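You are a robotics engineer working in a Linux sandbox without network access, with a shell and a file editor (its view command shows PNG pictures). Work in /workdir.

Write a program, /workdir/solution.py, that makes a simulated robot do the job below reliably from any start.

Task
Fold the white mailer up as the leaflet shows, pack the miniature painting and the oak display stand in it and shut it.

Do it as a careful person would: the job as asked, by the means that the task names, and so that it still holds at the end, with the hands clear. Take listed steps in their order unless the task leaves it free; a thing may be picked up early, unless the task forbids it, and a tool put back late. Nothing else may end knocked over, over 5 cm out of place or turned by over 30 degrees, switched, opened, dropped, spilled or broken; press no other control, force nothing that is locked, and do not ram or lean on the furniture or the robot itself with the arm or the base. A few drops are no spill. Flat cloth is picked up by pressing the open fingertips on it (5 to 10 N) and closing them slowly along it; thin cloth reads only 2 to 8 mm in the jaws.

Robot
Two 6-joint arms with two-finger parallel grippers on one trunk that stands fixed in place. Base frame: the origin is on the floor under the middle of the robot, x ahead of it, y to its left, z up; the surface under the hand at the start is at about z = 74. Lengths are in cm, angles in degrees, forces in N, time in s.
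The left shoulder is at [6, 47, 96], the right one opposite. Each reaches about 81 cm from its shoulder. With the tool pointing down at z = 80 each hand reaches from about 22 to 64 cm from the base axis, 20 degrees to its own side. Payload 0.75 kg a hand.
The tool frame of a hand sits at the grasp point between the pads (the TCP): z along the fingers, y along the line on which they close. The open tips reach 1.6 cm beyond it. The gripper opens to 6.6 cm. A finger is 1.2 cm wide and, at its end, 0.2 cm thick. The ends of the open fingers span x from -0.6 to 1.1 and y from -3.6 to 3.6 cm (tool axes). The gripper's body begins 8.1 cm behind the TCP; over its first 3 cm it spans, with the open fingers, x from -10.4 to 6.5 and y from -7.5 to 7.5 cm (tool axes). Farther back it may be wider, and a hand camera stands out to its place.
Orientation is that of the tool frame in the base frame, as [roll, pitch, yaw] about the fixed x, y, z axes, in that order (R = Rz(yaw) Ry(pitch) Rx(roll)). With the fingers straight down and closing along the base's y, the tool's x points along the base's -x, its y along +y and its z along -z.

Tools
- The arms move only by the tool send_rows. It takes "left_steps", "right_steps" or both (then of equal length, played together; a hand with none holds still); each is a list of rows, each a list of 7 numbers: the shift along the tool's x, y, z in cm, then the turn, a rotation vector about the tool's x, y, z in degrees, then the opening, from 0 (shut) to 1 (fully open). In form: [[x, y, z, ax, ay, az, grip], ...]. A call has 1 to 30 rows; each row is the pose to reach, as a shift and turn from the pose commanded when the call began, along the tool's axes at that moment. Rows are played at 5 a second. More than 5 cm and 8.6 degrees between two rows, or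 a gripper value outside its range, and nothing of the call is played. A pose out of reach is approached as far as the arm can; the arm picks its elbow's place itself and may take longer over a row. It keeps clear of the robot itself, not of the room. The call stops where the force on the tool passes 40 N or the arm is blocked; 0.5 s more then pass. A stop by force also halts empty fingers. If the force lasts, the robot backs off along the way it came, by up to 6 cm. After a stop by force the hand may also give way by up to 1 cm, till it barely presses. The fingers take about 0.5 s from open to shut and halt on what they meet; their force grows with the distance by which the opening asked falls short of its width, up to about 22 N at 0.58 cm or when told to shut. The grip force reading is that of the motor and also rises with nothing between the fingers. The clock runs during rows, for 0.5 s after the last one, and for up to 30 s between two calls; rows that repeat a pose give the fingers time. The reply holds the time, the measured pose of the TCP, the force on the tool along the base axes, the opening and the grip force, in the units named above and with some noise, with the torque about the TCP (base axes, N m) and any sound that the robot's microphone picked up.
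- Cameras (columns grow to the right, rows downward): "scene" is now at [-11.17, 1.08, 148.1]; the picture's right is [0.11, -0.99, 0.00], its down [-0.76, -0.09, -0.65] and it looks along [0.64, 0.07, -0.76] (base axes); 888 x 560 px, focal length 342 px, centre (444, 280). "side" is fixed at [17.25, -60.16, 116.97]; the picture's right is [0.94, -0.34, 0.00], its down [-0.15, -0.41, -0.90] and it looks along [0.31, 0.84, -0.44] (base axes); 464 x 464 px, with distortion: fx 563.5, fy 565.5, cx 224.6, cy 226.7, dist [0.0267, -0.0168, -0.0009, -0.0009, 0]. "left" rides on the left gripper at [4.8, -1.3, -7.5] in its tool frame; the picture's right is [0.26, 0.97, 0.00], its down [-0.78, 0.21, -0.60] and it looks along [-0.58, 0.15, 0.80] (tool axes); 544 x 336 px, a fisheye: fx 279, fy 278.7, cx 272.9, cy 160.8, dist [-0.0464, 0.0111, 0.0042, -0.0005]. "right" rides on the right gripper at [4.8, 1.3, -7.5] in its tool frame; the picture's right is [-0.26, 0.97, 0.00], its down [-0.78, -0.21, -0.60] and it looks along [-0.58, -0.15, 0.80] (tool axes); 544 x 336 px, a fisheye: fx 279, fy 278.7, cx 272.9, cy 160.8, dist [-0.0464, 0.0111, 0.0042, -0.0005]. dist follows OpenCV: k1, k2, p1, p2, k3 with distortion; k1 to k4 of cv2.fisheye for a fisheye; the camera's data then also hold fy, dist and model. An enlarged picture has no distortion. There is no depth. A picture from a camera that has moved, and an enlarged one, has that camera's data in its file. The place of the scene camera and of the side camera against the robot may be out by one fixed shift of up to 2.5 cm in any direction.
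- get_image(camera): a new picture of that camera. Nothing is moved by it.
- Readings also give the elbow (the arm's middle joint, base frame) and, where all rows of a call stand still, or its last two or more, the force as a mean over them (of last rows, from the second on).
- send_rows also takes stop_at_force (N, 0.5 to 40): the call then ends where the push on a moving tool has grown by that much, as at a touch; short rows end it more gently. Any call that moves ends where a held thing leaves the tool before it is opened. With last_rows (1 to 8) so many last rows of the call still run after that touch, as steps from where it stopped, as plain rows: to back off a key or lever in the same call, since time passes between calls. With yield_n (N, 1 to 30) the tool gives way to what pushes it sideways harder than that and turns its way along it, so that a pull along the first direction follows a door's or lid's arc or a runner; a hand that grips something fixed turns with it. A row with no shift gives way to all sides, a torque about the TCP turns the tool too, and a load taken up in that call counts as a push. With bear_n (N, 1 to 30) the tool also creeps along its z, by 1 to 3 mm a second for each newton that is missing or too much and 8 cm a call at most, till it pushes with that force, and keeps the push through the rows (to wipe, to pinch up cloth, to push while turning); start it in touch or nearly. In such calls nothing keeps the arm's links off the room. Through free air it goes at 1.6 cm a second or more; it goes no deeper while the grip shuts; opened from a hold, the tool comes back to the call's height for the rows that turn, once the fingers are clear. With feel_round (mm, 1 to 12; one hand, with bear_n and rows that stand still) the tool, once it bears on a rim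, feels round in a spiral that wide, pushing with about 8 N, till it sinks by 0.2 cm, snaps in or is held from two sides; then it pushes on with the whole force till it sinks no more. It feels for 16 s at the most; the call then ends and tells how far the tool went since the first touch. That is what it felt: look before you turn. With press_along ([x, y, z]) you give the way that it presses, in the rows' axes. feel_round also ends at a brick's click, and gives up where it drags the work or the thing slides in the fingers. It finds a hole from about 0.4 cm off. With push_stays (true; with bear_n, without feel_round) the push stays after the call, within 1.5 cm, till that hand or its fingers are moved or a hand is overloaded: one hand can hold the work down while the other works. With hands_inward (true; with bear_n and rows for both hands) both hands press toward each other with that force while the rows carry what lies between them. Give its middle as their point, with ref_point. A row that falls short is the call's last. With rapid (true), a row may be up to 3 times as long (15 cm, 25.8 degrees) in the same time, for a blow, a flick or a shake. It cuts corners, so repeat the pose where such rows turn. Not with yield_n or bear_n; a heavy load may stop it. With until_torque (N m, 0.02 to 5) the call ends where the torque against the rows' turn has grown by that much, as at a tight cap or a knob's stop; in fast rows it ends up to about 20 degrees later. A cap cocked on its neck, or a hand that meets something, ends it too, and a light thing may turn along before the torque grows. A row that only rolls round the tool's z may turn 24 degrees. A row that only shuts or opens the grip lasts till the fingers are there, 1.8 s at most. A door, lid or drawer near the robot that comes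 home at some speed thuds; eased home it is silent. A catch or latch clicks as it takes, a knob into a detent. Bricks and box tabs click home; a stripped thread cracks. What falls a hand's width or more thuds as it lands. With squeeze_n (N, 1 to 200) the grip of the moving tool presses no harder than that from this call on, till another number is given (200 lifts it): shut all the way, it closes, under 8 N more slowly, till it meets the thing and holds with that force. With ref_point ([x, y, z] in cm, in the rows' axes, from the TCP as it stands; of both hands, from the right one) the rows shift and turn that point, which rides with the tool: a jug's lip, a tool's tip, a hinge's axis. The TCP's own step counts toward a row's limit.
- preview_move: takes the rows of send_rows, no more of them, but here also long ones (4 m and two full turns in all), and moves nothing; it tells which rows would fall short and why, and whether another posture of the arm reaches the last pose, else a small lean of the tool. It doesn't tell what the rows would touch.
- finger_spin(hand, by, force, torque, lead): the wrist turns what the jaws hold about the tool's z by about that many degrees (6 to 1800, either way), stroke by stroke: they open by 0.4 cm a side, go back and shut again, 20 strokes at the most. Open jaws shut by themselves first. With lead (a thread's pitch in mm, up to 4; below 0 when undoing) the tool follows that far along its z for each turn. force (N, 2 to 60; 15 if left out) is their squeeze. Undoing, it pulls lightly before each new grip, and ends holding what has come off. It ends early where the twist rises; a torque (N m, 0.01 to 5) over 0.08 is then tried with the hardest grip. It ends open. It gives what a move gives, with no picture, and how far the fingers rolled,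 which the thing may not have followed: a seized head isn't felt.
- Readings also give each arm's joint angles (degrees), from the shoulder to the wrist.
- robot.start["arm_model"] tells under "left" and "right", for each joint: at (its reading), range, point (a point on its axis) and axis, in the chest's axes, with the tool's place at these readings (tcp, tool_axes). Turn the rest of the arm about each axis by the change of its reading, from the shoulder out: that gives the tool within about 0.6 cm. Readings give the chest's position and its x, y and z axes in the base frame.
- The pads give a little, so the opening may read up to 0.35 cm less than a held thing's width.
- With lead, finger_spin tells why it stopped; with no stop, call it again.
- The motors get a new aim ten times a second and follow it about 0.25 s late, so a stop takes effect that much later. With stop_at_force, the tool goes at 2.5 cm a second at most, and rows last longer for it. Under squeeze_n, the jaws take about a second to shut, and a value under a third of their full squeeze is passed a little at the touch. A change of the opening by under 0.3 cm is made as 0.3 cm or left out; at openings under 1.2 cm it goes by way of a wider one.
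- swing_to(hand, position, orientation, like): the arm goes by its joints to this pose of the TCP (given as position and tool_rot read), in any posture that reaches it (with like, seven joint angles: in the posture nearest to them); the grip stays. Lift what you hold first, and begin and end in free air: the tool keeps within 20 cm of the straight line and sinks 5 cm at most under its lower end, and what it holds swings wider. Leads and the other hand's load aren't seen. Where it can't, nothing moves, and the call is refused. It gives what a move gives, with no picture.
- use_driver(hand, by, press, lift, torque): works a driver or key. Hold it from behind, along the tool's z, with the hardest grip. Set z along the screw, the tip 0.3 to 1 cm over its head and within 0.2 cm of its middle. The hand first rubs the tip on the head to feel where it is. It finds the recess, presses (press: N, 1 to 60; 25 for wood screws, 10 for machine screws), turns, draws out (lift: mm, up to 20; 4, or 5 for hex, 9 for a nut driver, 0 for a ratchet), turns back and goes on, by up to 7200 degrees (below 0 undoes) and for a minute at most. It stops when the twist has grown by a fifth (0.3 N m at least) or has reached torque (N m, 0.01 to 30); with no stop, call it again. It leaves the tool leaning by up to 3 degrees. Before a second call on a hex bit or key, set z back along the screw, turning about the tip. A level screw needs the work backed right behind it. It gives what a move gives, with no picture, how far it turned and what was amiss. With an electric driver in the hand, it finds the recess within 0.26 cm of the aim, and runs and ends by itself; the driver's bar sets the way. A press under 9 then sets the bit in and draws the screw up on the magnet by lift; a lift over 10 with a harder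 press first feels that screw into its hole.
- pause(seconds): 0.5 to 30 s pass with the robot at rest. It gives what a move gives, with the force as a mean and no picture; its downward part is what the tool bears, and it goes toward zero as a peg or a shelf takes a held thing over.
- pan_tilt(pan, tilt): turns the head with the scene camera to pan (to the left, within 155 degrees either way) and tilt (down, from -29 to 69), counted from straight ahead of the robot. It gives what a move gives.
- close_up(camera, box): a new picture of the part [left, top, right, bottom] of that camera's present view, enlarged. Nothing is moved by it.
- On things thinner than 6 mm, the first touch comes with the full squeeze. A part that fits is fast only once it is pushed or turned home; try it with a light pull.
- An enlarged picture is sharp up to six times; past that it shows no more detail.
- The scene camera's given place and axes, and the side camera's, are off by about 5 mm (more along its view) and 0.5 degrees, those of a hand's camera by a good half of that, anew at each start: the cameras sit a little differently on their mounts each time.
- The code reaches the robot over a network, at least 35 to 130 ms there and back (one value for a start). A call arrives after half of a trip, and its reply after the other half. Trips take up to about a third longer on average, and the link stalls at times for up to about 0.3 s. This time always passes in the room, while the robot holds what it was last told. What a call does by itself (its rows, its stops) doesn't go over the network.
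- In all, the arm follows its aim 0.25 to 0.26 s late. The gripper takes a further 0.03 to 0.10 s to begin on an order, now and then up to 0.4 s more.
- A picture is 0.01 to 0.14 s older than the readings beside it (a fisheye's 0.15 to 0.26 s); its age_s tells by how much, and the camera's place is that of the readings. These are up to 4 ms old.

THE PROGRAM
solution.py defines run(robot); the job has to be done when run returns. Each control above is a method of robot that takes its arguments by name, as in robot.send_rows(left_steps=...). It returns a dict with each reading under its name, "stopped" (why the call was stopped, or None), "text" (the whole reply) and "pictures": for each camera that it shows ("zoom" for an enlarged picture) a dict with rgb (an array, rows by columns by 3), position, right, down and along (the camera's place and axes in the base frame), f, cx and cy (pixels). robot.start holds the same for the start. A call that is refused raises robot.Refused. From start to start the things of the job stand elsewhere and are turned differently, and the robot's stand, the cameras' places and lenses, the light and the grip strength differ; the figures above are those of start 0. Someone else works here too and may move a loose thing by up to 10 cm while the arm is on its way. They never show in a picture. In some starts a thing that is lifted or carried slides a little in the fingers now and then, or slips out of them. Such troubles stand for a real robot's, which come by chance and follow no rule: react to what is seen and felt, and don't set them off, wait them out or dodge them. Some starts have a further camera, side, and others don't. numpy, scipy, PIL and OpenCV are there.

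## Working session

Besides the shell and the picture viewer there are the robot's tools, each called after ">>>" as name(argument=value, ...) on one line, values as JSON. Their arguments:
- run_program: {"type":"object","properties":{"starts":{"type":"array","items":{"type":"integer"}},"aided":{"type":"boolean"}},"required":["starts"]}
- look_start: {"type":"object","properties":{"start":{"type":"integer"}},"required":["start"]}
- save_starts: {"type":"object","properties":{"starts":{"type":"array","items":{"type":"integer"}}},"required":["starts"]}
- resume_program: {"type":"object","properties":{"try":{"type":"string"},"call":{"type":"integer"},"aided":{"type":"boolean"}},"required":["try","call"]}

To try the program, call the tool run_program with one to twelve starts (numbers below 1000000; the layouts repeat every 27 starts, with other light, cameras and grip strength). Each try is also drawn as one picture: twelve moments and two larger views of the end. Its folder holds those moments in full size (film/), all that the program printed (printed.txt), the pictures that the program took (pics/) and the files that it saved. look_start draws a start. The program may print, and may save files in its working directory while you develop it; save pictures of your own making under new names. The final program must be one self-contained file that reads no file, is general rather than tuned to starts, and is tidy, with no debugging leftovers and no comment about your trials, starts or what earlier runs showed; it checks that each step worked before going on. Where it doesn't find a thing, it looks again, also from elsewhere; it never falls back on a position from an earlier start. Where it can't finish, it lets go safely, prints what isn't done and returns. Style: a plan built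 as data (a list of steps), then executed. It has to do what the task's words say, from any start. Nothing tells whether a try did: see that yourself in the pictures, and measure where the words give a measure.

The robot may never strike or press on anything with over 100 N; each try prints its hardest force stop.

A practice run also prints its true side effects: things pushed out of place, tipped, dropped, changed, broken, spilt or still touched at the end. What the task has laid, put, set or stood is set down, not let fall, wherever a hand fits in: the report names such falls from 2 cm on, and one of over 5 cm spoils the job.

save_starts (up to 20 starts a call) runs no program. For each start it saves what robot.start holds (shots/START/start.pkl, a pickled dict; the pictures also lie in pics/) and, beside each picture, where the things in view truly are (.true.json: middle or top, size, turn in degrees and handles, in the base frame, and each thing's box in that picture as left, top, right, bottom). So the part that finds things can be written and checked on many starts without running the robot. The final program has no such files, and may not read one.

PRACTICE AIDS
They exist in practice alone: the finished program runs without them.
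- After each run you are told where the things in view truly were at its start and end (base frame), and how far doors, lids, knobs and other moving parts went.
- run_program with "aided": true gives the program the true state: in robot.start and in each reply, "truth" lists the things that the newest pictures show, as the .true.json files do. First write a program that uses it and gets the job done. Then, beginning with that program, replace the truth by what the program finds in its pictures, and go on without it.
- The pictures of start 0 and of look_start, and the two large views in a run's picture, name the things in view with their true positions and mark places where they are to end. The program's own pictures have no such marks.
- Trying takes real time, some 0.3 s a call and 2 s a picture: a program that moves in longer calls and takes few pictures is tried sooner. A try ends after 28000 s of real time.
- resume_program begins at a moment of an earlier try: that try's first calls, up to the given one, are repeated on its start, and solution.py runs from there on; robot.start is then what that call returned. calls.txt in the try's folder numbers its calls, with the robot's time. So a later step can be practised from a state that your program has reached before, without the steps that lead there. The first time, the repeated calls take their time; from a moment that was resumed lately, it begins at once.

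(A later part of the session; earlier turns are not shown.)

```bash
cd /workdir && cat dev/hands.py dev/eyes.py
```

```text
# ---------------------------------------------------------------- moves that several steps share
HINGE, WALL = 5.65, 5.9
SPRING = 0.015                                                # N cm per degree, for each cm of a crease
CREEP = 15                                                    # seconds till a held crease has given all that it will
LENGTH = {name: np.ptp(CREASES[name], axis=0).max()+1 for name in CREASES}
WALLS, WINGS = ('front', 'back'), ('left wing', 'right wing')


def rest(angle):
    """Where a crease springs back to after it was held at this angle."""
    return 0.73*(angle-25)


def span(start, end, step=6):
    return np.linspace(start, end, int(abs(end-start)/step)+2)


class Hands(Eyes):
    """Places and tool axes are given here in the mailer's frame."""

    def aim(self, at, R, gap=OPEN, side=0, push=0., bite=0.):
        return Aim(self.origin+self.axes@np.array(at, float), self.axes@R, gap, side, -push*UP, bite)

    def beside(self, aim, *shifts):
        return [aim.shifted(self.axes@np.array(shift, float)) for shift in shifts]

    def against(self, name, angle, spot, R, gap=0., side=0, off=0., force=0., **creases):
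        """The aim that puts a finger on a panel's outer face, with its tip over spot, when the panel is folded to angle."""
        axes, origin = placed({**self.state, name: angle, **creases})[name]
        aim = Aim(origin+axes@[*spot, 0], self.axes@R, gap, side, force*axes[:, 2])
        points = (aim.outline()-origin)@axes
        return aim.shifted(-axes[:, 2]*(np.max(points[over(name, points), 2], initial=0)+THICK/2+off))

    def arc(self, name, keys, start, end, **more):
        """Aims that push a panel from one angle to another. keys has, for some angles, the spot to push on and the tool's axes."""
        aims, (_, crease, out, _) = [], PANELS[name]
        for angle in span(start, end):
            at = np.interp(angle, [key[0] for key in keys], range(len(keys)))
            i = min(int(at), len(keys)-2)
            (_, a, A), (_, b, B) = keys[i:i+2]
            spot = np.array(a)+(at-i)*(np.array(b)-a)
            force = SPRING*LENGTH[name]*np.clip(min(angle-self.angle(name), angle/2), 0, None)/((spot-crease)@out)
            aims.append(self.against(name, angle, spot, blend(A, B, at-i), force=force, **more))
        return aims

    def across(self, name, spot, along, x, gap, out=0., push=0., **creases):
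        """The aim that has a panel between the jaws, which point along a direction in it; out draws them back."""
        axes, origin = placed({**self.state, **creases})[name]
        R = axes@frame([*along, 0], x)
        return Aim(origin+axes@[*spot, 0]-out*R[:, 2], R, gap, 0, -push*UP, 1.5*(gap <= THICK))

    def pinch(self, hand, aim, squeeze=22):
        self.grip(hand, aim, squeeze)
        if not aim.gap-0.35 < self.arms[hand].gap < aim.gap+0.5 or self.arms[hand].gap < 0.12:
            raise Failed(f'the {hand} hand did not get hold of the card')

    def rise(self, *hands, height=14.):
        aims = {hand: self.arms[hand].aim.eased() for hand in hands}
        self.move({hand: [aim, aim.shifted(max(TABLE+height-aim.at[2], 0)*UP)] for hand, aim in aims.items()}, step=3.)

    def away(self, hand):
        return Aim(np.array([36, 2-29*SIDE[hand], TABLE+19]), frame([0, 0.3*SIDE[hand], -1], [-1, -SIDE[hand], 0]))

    def aside(self, *hands):
        ways = {hand: self.away(hand) for hand in hands if np.linalg.norm(self.arms[hand].miss(self.away(hand))) > 3}
        if ways:
            self.travel(ways)

    def stow(self):
        """Clears the scene camera's view of the whole table."""
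        for hand in HANDS:
            self.swing(hand, Aim(np.array([30, -42*SIDE[hand], TABLE+30]), frame(-UP, -X)))

    def withdraw(self, hand):
        """Takes a hand away from wherever it is: it lets go, backs out, rises and leaves to its side."""
        s, now = SIDE[hand], self.arms[hand].now()
        if self.state and now.at[2] < TABLE+25 and np.linalg.norm(now.at-self.away(hand).at) > 3:
            loose = replace(now, gap=min(now.gap+1.5, OPEN)*(now.gap > 0.12))
            self.move({hand: loose}, hold=2)
            out = loose.shifted(-7*now.R[:, 2]+0.5*UP, gap=OPEN if 0.12 < now.gap < 2 else loose.gap)
            high = out.shifted(max(TABLE+12-out.at[2], 0)*UP)
            clear = self.beside(high, [s*max(21-s*(high.at-self.origin)@self.axes[:, 0], 0), 0, 4])[0]
            for aim in (out, high, clear):
                if self.arms[hand].cramp(aim) < 2:
                    self.move({hand: aim})
        self.swing(hand, self.away(hand))

    def survey(self, creases=()):
        """Measures the mailer. If it isn't where it was left, it is sought with the hands out of view, and then by their cameras."""
        for camera in (None, 'scene', *HANDS):
            if camera == 'scene':
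                self.stow()
            elif camera:
                self.swing(camera, self.away(camera))
            if camera:
                self.search_mailer(camera)
            if self.state and self.measure(creases):
                return
        raise Failed('the mailer cannot be found')

    def land(self, hands, at, height=THICK):
        """Sets fingers down lightly, and learns their height from the touch. at(hand, z, push) gives the aims."""
        self.move({hand: at(hand, height+1, 0) for hand in hands}, free=True)
        self.move({hand: [at(hand, height, 0), at(hand, height, 4)] for hand in hands}, step=0.4)
        for hand in hands:
            self.touched(hand, height)

    def hold(self, hand, spot, R, push=15., gap=0.):
        """Presses the mailer's floor down with the fingertips."""
        def at(_, z, push):
            return self.aim([*spot, z], R, gap, push=push)
        self.travel({hand: at(hand, 9, 0)})
        self.confirm(hand)
        self.land([hand], at)
        self.move({hand: at(hand, THICK, push)})

    def steady(self, hand):
        self.hold(hand, (SIDE[hand]*3.6, -2.2), pose(SIDE[hand], 17, -3, 180), 12)

    def box_grip(self, hand, gap, z=3.6, **more):
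        return self.aim([SIDE[hand]*8.97, -2.4, z], pose(SIDE[hand], 0, -20, 90), gap, **more)

    def hold_box(self, hand):
        """Holds the mailer by a finished side wall."""
        self.travel({hand: self.box_grip(hand, 3.5, 10)})
        self.confirm(hand)
        self.move({hand: self.box_grip(hand, 3.5)}, free=True)
        self.pinch(hand, self.box_grip(hand, 1., bite=1.5))
        self.move({hand: self.box_grip(hand, 1., bite=1.5, push=8)})

    def free_box(self, hand):
        self.move({hand: [self.box_grip(hand, 1., bite=1.5), self.box_grip(hand, 3.5)]}, hold=2)
        self.move({hand: self.box_grip(hand, 3.5, 10)})

    def press_side(self, hand, y):
        """Holds the mailer down by the top of a side wall."""
        s = SIDE[hand]

        def at(x, z, push=0.):
            return self.aim([s*x, y, z], pose(s, 45, 0, -90), 0, push=push)
        self.travel({hand: at(15, 10)})
        self.confirm(hand, {'lid': 3, 'tuck': 8, **dict.fromkeys(WINGS, 5)})
        self.move({hand: [at(11, 7.5), at(9.05, 7)]}, free=True)
        self.move({hand: [at(9.05, 6.3), at(9.05, 6.3, 12)]}, step=0.5)
        if self.arms[hand].now().at[2] < TABLE+5.6:
            raise Failed(f'the {hand} hand slid off the wall')

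    def leave(self, hand):
        aim = self.arms[hand].aim.eased()
        self.move({hand: self.beside(aim, [0, 0, 0], [0, 0, 0.5], [SIDE[hand]*7, 0, 4])})

    def locked(self, side):
        return self.angle(f'{side} outer') > 80

    def place(self, station):
        """Slides the mailer to where both hands can do the next step."""
        goal = dict(zip(PLACE, station))
        for _ in range(3):
            there = all(abs(goal[k]-self.state[k]) < room for k, room in zip(PLACE, (0.9, 2, 5)))
            holders = [side for side in HANDS if self.locked(side)]
            if there or not holders and any(self.angle(f'{side} outer') > 10 for side in HANDS):
                return
            if holders:
                self.shove(holders[-1], goal)
            else:
                self.drag(goal)
            self.aside(*HANDS)
            self.survey()

    def shove(self, hand, goal):
        self.hold_box(hand)
        self.state.update(goal)
        self.move({hand: self.box_grip(hand, 1., bite=1.5, push=3)}, step=0.8, spin=3)
        self.free_box(hand)

    def drag(self, goal):
        """Slides the blank under the shut fingers of both hands, or of one where the other cannot reach it."""
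        standing = self.angle('front') > 20
        spots = [(13, -2), (12.5, 0), (12.5, -3), (12.5, 3), (11.5, 8.5), (11.5, -8.5)][:1 if self.angle('back') > 66 else 2 if standing else None]

        def choose(hand, spots, goal):
            s, ends = SIDE[hand], [placed(state)['floor'] for state in (self.state, goal)]
            leans = [(12, 0)] if standing else product((12, 25), (0, -15, 15))
            return min(((0.01*abs(y)+self.arms[hand].cramp(*(Aim(p+R@[s*x, y, 0], R@tool) for R, p in ends)), (s*x, y), tool)
                        for (x, y), tool in product(spots, [pose(s, *lean, 0) for lean in leans])), key=lambda way: way[0])
        ways = {hand: choose(hand, spots, goal) for hand in HANDS}
        if max(way[0] for way in ways.values()) > 3:
            goal = {**goal, 'yaw': self.state['yaw']}
            ways = dict([min(((hand, choose(hand, [(0, 0)], goal)) for hand in HANDS), key=lambda way: way[1][0])])

        def at(hand, z, push):
            return self.aim([*ways[hand][1], z], ways[hand][2], 0, push=push)
        self.travel({hand: at(hand, 9, 0) for hand in ways})
        self.confirm(min(ways))
        self.land(ways, at)
        self.move({hand: at(hand, THICK, 7) for hand in ways})
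        self.state.update(goal)
        self.move({hand: at(hand, THICK, 7) for hand in ways}, step=0.8, spin=3)
        misses = {hand: np.clip(self.arms[hand].miss(self.arms[hand].aim), -1.5, 1.5)*[1, 1, 0] for hand in ways}
        self.move({hand: self.arms[hand].aim.shifted(miss) for hand, miss in misses.items()}, step=0.5)
        self.move({hand: at(hand, THICK, 0) for hand in ways})
        self.rise(*ways, height=8)


# ---------------------------------------------------------------- looking
class Eyes(Rig):
    """Learns the mailer's place and the errors of arms and cameras from every picture and touch, by a Kalman filter.

    Its values are the mailer's x, y and yaw; each arm's six joint offsets and its camera's shift and turn; the scene camera's shift and turn."""
    PARTS = {'left': slice(3, 15), 'right': slice(15, 27), 'scene': slice(27, 33)}
    MIDDLE = np.array([36, 14, TABLE])

    def __init__(self, robot):
        super().__init__(robot)
        self.state, self.scene = {}, None
        self.mounts = {camera: np.zeros(6) for camera in self.PARTS}
        self.doubt = np.diag(np.square([0, 0, 0]+[0.8, 0.8, 0.8, 2.5, 0.8, 3, 0.08, 0.08, 0.1, 0.35, 0.35, 0.35]*2+[1.3, 1.3, 2, 0.6, 0.6, 0.6]))
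        self.random = np.random.default_rng(0)

    @property
    def axes(self):
        return rot('z', self.state['yaw'])

    @property
    def origin(self):
        return np.array([self.state['x'], self.state['y'], TABLE])

    def angle(self, crease):
        return self.state.get(crease, 0.)

    def disturbed(self, moved, turned):
        self.doubt += np.diag(np.square([moved, moved, turned]+([0.03]*6+[0]*6)*2+[0]*6))

    def learn(self, slope, miss, noise):
        gain = self.doubt@slope.T@np.linalg.inv(slope@self.doubt@slope.T+noise)
        change = gain@miss
        self.doubt = self.doubt-gain@slope@self.doubt
        self.state.update({k: self.state[k]+c for k, c in zip(PLACE, change)})
        for camera, part in self.PARTS.items():
            self.mounts[camera] += change[part][-6:]
        for hand, arm in self.arms.items():
            arm.offset = arm.offset+change[self.PARTS[hand]][:6]

    def touched(self, hand, height):
        """The finger that the hand is aimed by rests on something this high above the table."""
        arm = self.arms[hand]
        now = arm.now()
        finger = replace(now, at=now.tip(arm.aim.side), side=arm.aim.side)
        _, _, points, axes = chain(hand, arm.joints()+arm.offset)
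        slope = np.zeros((1, len(self.doubt)))
        slope[0, self.PARTS[hand]][:6] = np.radians(np.cross(axes, finger.at-points))[:, 2]
        self.learn(slope, np.clip([TABLE+height-finger.outline()[:, 2].min()], -0.6, 0.6), 0.07**2)

    def picture(self, camera, at=None, half=33):
        """A hand's picture, taken at rest; or the scene camera's, enlarged about a point."""
        if camera != 'scene':
            self.wait(0.5)
            return self.call('get_image', camera=camera)['pictures'][camera]
        at = self.origin+self.axes@[0, 5, 3] if at is None else at
        (u, v), wide = View(self.scene).pixels(at), half*self.scene['f']/np.linalg.norm(at-self.scene['position'])
        rows, columns = np.shape(self.scene['rgb'])[:2]
        box = np.clip([u-wide, v-0.63*wide, u+wide, v+0.63*wide], 0, [columns, rows]*2)
        return self.call('close_up', camera='scene', box=[int(k) for k in box])['pictures']['zoom']

    def view(self, camera, picture):
        """The picture as from the camera's true place, and how that place, against the mailer, depends on the filter's values."""
        slope, mount = np.zeros((6, len(self.doubt))), self.mounts[camera]
        if camera == 'scene':
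            view = View(picture, self.MIDDLE, mount[:3], turn(mount[3:]))
            slope[:, self.PARTS[camera]] = np.eye(6)
        else:
            arm = self.arms[camera]
            (p0, R0), (p, R, points, axes) = arm.read(), chain(camera, arm.joints()+arm.offset)
            view = View(picture, p0+R0@TIP, p-p0+(R-R0)@TIP+R@mount[:3], R@turn(mount[3:])@R0.T)
            slope[:, self.PARTS[camera]] = np.block([[np.radians(np.cross(axes, view.pivot-points)).T, R, 0*R], [axes.T, 0*R, R]])
        if self.state:
            slope[0, 0] = slope[1, 1] = slope[5, 2] = -1
            slope[:3, 2] = np.radians(np.cross(view.pivot-self.origin, UP))
        return view, slope

    def find_mount(self, hand):
        """Measures where the hand's camera sits, by the fingers in its picture."""
        view, arm = View(self.picture(hand)), self.arms[hand]
        p, R = arm.read()
        found = fit_fingers(view, p, R, arm.gap)
        if found.hits > 25:
            self.mounts[hand][:3] = [found.state[k] for k in CAMERA[:3]]@R
        else:
            self.doubt[self.PARTS[hand], self.PARTS[hand]][6:9, 6:9] = 0.3**2*np.eye(3)

    def look(self, camera, creases={}, picture=None, least=0.22):
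        """Lays the mailer on a picture, and tells if it was there. creases names the angles to be measured, and how far each may be off."""
        view, slope = self.view(camera, picture or self.picture(camera))
        noise = np.diag(np.square([0.02]*3+[0.03]*3 if camera == 'scene' else [0.07]*3+[0.18]*3))
        expected = slope@self.doubt@slope.T+noise
        spread = np.minimum(2*np.sqrt(np.diag(expected)), [1.5]*3+[4]*3)
        shape, fits = mailer_shape(view, self.state), []
        for guess in [np.zeros(6), *self.random.multivariate_normal(np.zeros(6), expected, 20 if spread[3:5].max() > 2 else 2)]:
            reaches = (2, 1.4)*bool(spread[3:5].max() > 2)+(1., 0.5, 0.25, 0.12)
            fits.append(shape.snap({**self.state, **dict(zip(CAMERA, guess))}, {**dict(zip(CAMERA, spread)), **creases}, reaches))
            if fits[-1].share > 0.55:
                break
        found = max(fits, key=lambda f: f.hits)
        if found.hits < 35 or found.share < least:
            return False
        error = np.array([found.state.pop(k) for k in CAMERA])
        self.state = found.state
        self.learn(slope, error, noise*max(1, 110/found.hits)**2+found.doubt[:6, :6])
        return True

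    def confirm(self, hand, creases={}):
        """A last look before a hand touches the mailer."""
        self.disturbed(0.3, 1)
        if not (self.look(hand, creases) or self.look('scene', creases)):
            raise Failed('the mailer is not where it was')

    def measure(self, creases):
        """Finds the mailer near where it was left, with these creases at any angle."""
        picture = self.picture('scene')
        view, before = self.view('scene', picture)[0], self.state
        still = [n for n in PANELS if not any(n in family(crease) for crease in creases)]
        shape = mailer_shape(view, before, still if len(still) > 4 else PANELS)
        guesses = [before, search(view, card_pixels(view), mailer_faces, before, 11, before['yaw']+np.arange(-24, 25, 3.), 0.4)[0]]
        guesses += [{**guess, **{k: guess[k]+self.random.normal(0, off) for k, off in zip(PLACE, (1, 1, 3))}} for guess in guesses*3]
        state = max((shape.snap(guess, dict(x=1., y=1., yaw=4.), (2, 1.4, 1, 0.5, 0.3)) for guess in guesses), key=lambda fit: fit.hits).state
        for name in creases:
            state.update(sweep(view, state, name))
        self.state = state
        self.disturbed(1, 4)
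        loose = {name: 3 for name in ('front', 'back', 'lid') if state.get('front' if name == 'front' else 'back', 0) > 10}
        bends = {n: 6 for name in creases if name.endswith('outer') and state[name] < 80 for n in family(name)}
        if self.look('scene', {**loose, **bends, **dict.fromkeys(creases, 5)}, picture, 0.4):
            return True
        self.state = before
        return False

    def search_mailer(self, camera):
        view = self.view(camera, self.picture(camera, self.MIDDLE+[4, 0, 0], 58))[0]
        image, yaws = card_pixels(view), self.state['yaw']+np.arange(-70, 71, 5.) if self.angle('front') > 20 else np.arange(-180, 180, 5.)
        state, _ = search(view, image, mailer_faces, {**self.state, 'x': self.MIDDLE[0], 'y': self.MIDDLE[1]}, 25, yaws, 0.5)
        self.state, _ = search(view, image, mailer_faces, state, 4, state['yaw']+np.arange(-6, 7, 2))
        self.disturbed(3, 8)

    def spot(self, thing, camera, near=None):
        """Where a thing lies, or None. It is sought by its colour on the whole table, or as what is not table near a state."""
        view = self.view(camera, self.picture(camera, self.MIDDLE+[4, 0, 0], 58))[0]
        image = solid_pixels(view) if near else thing.pixels(view)
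        state, score = search(view, image, thing.faces, near or dict(x=42, y=16), 4 if near else 46, np.arange(0, 180, 10.))
        if score > (0.3 if near else 0.4):
            state, _ = search(view, image, thing.faces, state, 3, state['yaw']+np.arange(-9, 10, 3), 0.15)
            return thing.fit(view, state, dict(x=0.5, y=0.5, yaw=4))
```

```bash
cd /workdir && ls runs/065_start8 && grep -n '^==' runs/065_start8/log.txt && awk '/^== 14/{f=1} f' runs/065_start8/log.txt | cut -c1-230 | head -90
```

```text
calls.txt
ckpt.pkl
film
film.png
log.txt
pics
printed.txt
shots.pkl
solution.py
1:== 0 find the mailer t=1
24:== 1 move the stand clear of the folding t=55
42:== 2 move the painting clear of the folding t=82
60:== 3 lift the left side off the table t=107
102:== 4 lift the right side off the table t=173
118:== 5 lift the left wing off the table t=204
147:== 6 raise the front wall t=250
194:== 7 fold the front wall up t=352
206:== 8 raise the back wall t=397
230:== 9 fold the back wall up t=457
262:== 10 flatten the left wing again t=535
280:== 11 fold the right ears in t=576
302:== 12 fold the left ears in t=658
324:== 13 fold and lock the left side t=740
526:== 14 fold and lock the right side t=1138
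== 14 fold and lock the right side t=1138
1145 hold_box:2 l -9.09,-2.34,10.06 m0.1,-0.1,-0.1 gap3.6 g0 F-9,-10,2 
  look#82 left ok 55 0.53 err -0.10,0.20,-0.20,0.18,-0.10,-0.12 at 41.10,3.58,-100.47 off 0.5,-0.9,-1.5
1148 hold_box:4 l -9.05,-2.33,3.68 m0.1,-0.1,-0.1 gap3.6 g0 F2,3,5 
1149 grip:2 l -9.01,-2.37,3.58 m0.0,-0.0,0.0 gap0.87 g20 F-7,-7,4 
1151 hold_box:6 l -8.98,-2.36,3.59 m0.0,-0.0,0.0 gap0.84 g24 F3,4,5 
1153 shove:3 l -9.14,-2.36,3.58 m0.2,-0.0,0.0 gap0.84 g24 F4,6,-5 box 37.1,4.9,-89
1154 free_box:1 l -8.96,-2.50,3.59 m-0.0,0.1,0.0 gap3.45 g0 F-2,-2,-1 
1156 free_box:2 l -9.11,-2.33,9.89 m0.1,-0.1,0.1 gap3.45 g0 F2,2,-9 
1160 aside:3 l -27.05,-1.36,19.11 m0.1,-0.1,-0.1 gap6.48 g0 F6,13,-2 
  look#83 scene ok 253 0.79 err 0.03,0.01,-0.01,0.01,0.00,-0.06 at 37.37,4.24,-89.88 off 0.4,-0.7,-0.9 f=89/89 b=84/83 lid=-2/-0
1166 hold_box:2 l -8.88,-2.38,9.97 m-0.1,-0.0,0.0 gap3.39 g0 F-7,-5,2 
  look#84 left ok 53 0.51 err -0.36,0.36,0.06,0.31,-0.22,0.42 at 37.36,4.11,-89.62 off 0.4,-0.8,-0.6
1169 hold_box:4 l -9.13,-2.39,3.60 m0.2,-0.0,-0.0 gap3.39 g0 F2,2,6 
1170 grip:2 l -8.97,-2.51,3.43 m0.0,0.1,0.2 gap0.84 g23 F-10,-6,3 box 36.9,4.8,-89
1172 hold_box:6 l -8.97,-2.48,3.41 m0.0,0.1,0.2 gap0.84 g23 F12,4,3 
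  look#85 scene ok 231 0.78 err 0.00,0.02,-0.01,0.01,0.00,-0.00 at 37.33,4.12,-89.94 off 0.4,-0.7,-0.9 f=88/89 b=85/83 lid=-2/-0 Rout=-1/0 Rtop=1/0 Rin=22/24
1176 raise_side:11 r 24.09,-1.96,5.86 o10.64 m-0.1,0.2,0.1 gap6.6 g0 F-0,3,5 
1177 raise_side:12 r 22.55,-1.96,0.94 o5.76 m0.0,0.2,-0.0 gap6.6 g0 F6,-8,7 
  ! send_rows ['heard: click, click']
1182 raise_side:13 r 8.43,-1.72,8.65 o13.47 m0.1,-0.1,-0.1 gap6.6 g0 F12,-10,4 box 37.1,5.2,-88 f=87 RfE=71 Rout=6
  wait 
1189 raise_side:17 r 21.27,-2.49,9.40 o14.22 m0.2,-0.1,0.0 gap6.6 g0 F-8,11,-7 b=88 Rin=38 Rtop=3
1191 aside:3 r 30.95,-1.27,19.35 m0.2,-0.1,-0.4 gap6.6 g0 F1,-1,-9 
  look#86 scene ok 233 0.79 err -0.10,0.00,-0.00,0.01,0.00,0.46 at 37.52,4.63,-89.24 off 0.4,-0.7,-1.2 f=87/88 b=88/88 lid=-1/-0 Rout=4/6 Rtop=8/3 Rin=34/38
1194 raise_side:11 r 23.98,-1.92,5.87 o10.66 m0.0,0.1,0.1 gap6.6 g0 F0,3,6 
1196 raise_side:12 r 22.52,-1.75,0.94 o5.73 m0.1,-0.0,-0.0 gap6.6 g0 F6,-9,8 
1201 raise_side:13 r 8.51,-1.84,8.49 o13.29 m0.0,0.0,0.0 gap6.6 g0 F10,-7,5 
  wait 
1208 raise_side:17 r 21.42,-2.57,9.35 o14.16 m0.0,-0.1,0.1 gap6.6 g0 F-8,10,-8 
1210 aside:3 r 31.38,-1.79,18.92 m0.2,-0.2,0.1 gap6.6 g0 F1,-1,-10 
  look#87 scene ok 243 0.83 err -0.01,0.01,-0.01,0.00,0.00,0.01 at 37.48,4.64,-89.35 off 0.4,-0.7,-1.4 f=87/88 b=89/88 lid=-2/-0 Rout=5/8 Rtop=8/3 Rin=34/37
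1213 raise_side:11 r 24.05,-1.96,5.95 o10.74 m-0.1,0.2,0.1 gap6.6 g0 F-0,3,6 
1215 raise_side:12 r 22.31,-1.95,0.97 o5.78 m0.3,0.1,-0.1 gap6.6 g0 F6,-9,7 
1219 raise_side:13 r 8.61,-1.61,8.56 o13.34 m-0.1,-0.2,-0.0 gap6.6 g0 F10,-7,5 
  wait 
1227 raise_side:17 r 21.39,-2.64,9.46 o14.27 m0.1,0.0,-0.0 gap6.6 g0 F-8,10,-7 
1229 aside:3 r 31.50,-1.80,19.05 m0.1,-0.0,-0.1 gap6.6 g0 F0,0,-9 
# Try 1 to fold and lock the right side: the right side does not stay up
1231 withdraw:5 l -8.93,-2.52,3.37 m-0.0,-0.0,-0.0 gap2.37 g0 F-2,-1,-2 
1233 withdraw:11 l -8.92,-4.99,10.30 m0.0,0.1,0.2 gap6.6 g0 F-1,0,-9 
1234 withdraw:11 l -8.94,-4.93,11.85 m0.1,0.0,0.2 gap6.6 g0 F-1,-1,-10 
1236 withdraw:11 l -20.98,-4.71,16.16 m-0.0,-0.2,-0.2 gap6.6 g0 F10,8,-4 
  look#88 scene ok 262 0.82 err -0.01,0.01,-0.01,0.01,0.00,0.03 at 37.48,4.65,-89.38 off 0.5,-0.7,-1.4 f=87/88 b=89/88 lid=-2/-0 Rout=5/7 Rtop=8/3 Rin=35/37
1245 hold_box:2 l -8.88,-2.52,9.88 m-0.1,0.1,0.1 gap3.39 g0 F-13,-6,2 
  look#89 left ok 49 0.57 err -0.00,0.16,-0.14,0.37,0.02,-0.12 at 37.48,4.56,-89.27 off 0.5,-0.7,-1.3
1248 hold_box:4 l -8.97,-2.42,3.63 m0.0,0.0,-0.0 gap3.39 g0 F3,1,5 
1249 grip:2 l -9.05,-2.43,3.43 m0.1,0.0,0.2 gap0.87 g14 F4,3,0 
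1251 hold_box:6 l -9.16,-2.48,3.44 m0.2,0.1,0.2 gap0.84 g23 F-7,-3,1 box 37.0,5.4,-88
  look#90 scene ok 230 0.77 err 0.02,0.02,-0.00,0.00,0.00,-0.02 at 37.42,4.74,-89.30 off 0.4,-0.7,-1.3 f=87/88 b=89/88 lid=-2/-0 Rout=5/7 Rtop=8/3 Rin=35/37
1254 raise_side:11 r 24.19,-1.82,5.81 o10.58 m-0.2,0.0,0.2 gap6.6 g0 F-0,3,6 
1256 raise_side:12 r 22.52,-1.88,0.91 o5.72 m0.1,0.1,-0.0 gap6.6 g0 F6,-9,8 
1260 raise_side:13 r 8.64,-1.69,8.60 o13.38 m-0.1,-0.1,-0.1 gap6.6 g0 F11,-8,4 RfE=74
  wait 
1268 raise_side:17 r 21.55,-2.56,9.33 o14.13 m-0.1,-0.1,0.1 gap6.6 g0 F-8,10,-7 Rin=40
1270 aside:3 r 31.73,-1.70,18.94 m-0.0,-0.1,0.1 gap6.6 g0 F1,-1,-9 
  look#91 scene ok 224 0.76 err 0.00,0.06,0.00,0.00,-0.00,0.01 at 37.59,4.64,-88.89 off 0.5,-0.8,-0.9 f=87/87 b=89/88 lid=-2/-0 Rout=6/6 Rtop=7/3 Rin=34/40
1273 raise_side:11 r 23.98,-1.58,6.02 o10.80 m0.0,-0.2,-0.0 gap6.6 g0 F-0,4,5 
1274 raise_side:12 r 22.43,-1.77,1.11 o5.92 m0.2,-0.0,-0.2 gap6.6 g0 F5,-9,7 
1279 raise_side:13 r 8.58,-1.74,8.50 o13.28 m-0.0,-0.1,0.0 gap6.6 g0 F9,-8,5 
  wait 
1287 raise_side:17 r 21.37,-2.72,9.38 o14.18 m0.1,0.1,0.0 gap6.6 g0 F-8,10,-8 Rin=38
1289 aside:3 r 31.50,-2.19,19.19 m0.1,-0.0,-0.2 gap6.6 g0 F1,-0,-9 
  look#92 scene ok 225 0.76 err 0.03,0.03,-0.00,0.00,0.00,-0.06 at 37.57,4.63,-88.99 off 0.5,-0.7,-1.0 f=88/88 b=89/88 lid=-2/-0 Rout=5/7 Rtop=9/3 Rin=35/38
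1292 raise_side:11 r 24.12,-1.77,5.97 o10.77 m-0.1,-0.0,0.0 gap6.6 g0 F-1,3,5 
1293 raise_side:12 r 22.59,-1.99,0.97 o5.77 m0.0,0.2,-0.1 gap6.6 g0 F7,-7,8 
1298 raise_side:13 r 8.65,-1.66,8.41 o13.18 m-0.1,-0.1,0.1 gap6.6 g0 F11,-9,5 
  wait 
1306 raise_side:17 r 21.64,-2.73,9.30 o14.09 m-0.2,0.1,0.1 gap6.6 g0 F-6,10,-8 
1308 aside:3 r 31.50,-2.02,19.06 m0.1,-0.1,-0.1 gap6.6 g0 F0,-1,-9 
# Try 2 to fold and lock the right side: the right side does not stay up
1310 withdraw:5 l -8.97,-2.51,3.56 m-0.0,0.0,-0.0 gap2.34 g0 F-1,-2,-2 
1311 withdraw:11 l -9.20,-4.86,10.48 m0.3,-0.0,0.2 gap6.6 g0 F-1,-1,-8 
1312 withdraw:11 l -9.22,-4.94,11.77 m0.3,0.1,0.2 gap6.6 g0 F-1,0,-9 
1314 withdraw:11 l -20.99,-4.78,15.99 m-0.0,-0.1,0.0 gap6.6 g0 F10,8,-4 
  look#93 scene ok 262 0.82 err -0.00,0.01,-0.01,0.01,0.00,-0.01 at 37.51,4.67,-88.84 off 0.4,-0.6,-0.8 f=88/88 b=89/88 lid=-2/-0 Rout=5/7 Rtop=8/3 Rin=35/38
1323 hold_box:2 l -9.03,-2.43,9.95 m0.1,0.0,0.0 gap3.51 g0 F-12,-6,2 
  look#94 left ok 52 0.62 err 0.02,0.12,-0.07,0.19,0.01,-0.14 at 37.51,4.60,-88.71 off 0.4,-0.7,-0.7
1326 hold_box:4 l -8.99,-2.28,3.68 m0.0,-0.1,-0.1 gap3.51 g0 F2,2,5 
1327 grip:2 l -8.93,-2.34,3.50 m-0.0,-0.1,0.1 gap0.87 g23 F1,2,0 box 37.1,5.2,-88
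1329 hold_box:6 l -9.07,-2.45,3.54 m0.1,0.1,0.1 gap0.84 g23 F-8,-4,1 
  look#95 scene ok 225 0.77 err -0.00,0.01,-0.00,0.00,0.00,0.06 at 37.41,4.66,-88.73 off 0.4,-0.6,-0.7 f=88/88 b=89/88 lid=-2/-0 Rout=5/7 Rtop=8/3 Rin=35/38
1332 raise_side:11 r 24.08,-1.73,5.90 o10.66 m-0.1,-0.1,0.1 gap6.6 g0 F-0,3,5 box 37.1,5.3,-87
1333 raise_side:12 r 22.49,-1.80,0.99 o5.79 m0.1,-0.0,-0.1 gap6.6 g0 F4,-8,7 
1338 raise_side:13 r 8.63,-1.73,8.41 o13.16 m-0.1,-0.1,0.1 gap6.6 g0 F12,-9,4 
  wait 
1346 raise_side:17 r 21.49,-2.82,9.20 o13.99 m-0.0,0.2,0.2 gap6.6 g0 F-9,10,-8 
1348 aside:3 r 31.57,-1.94,19.08 m0.1,-0.2,-0.1 gap6.6 g0 F1,-1,-10 
  look#96 scene ok 223 0.76 err 0.01,0.01,-0.00,0.00,0.00,0.02 at 37.46,4.64,-88.24 off 0.4,-0.7,-1.2 f=88/88 b=89/88 lid=-2/-0 Rout=4/7 Rtop=8/3 Rin=35/37
1351 raise_side:11 r 24.22,-2.04,5.78 o10.56 m-0.2,0.2,0.2 gap6.6 g0 F-0,4,6 
```

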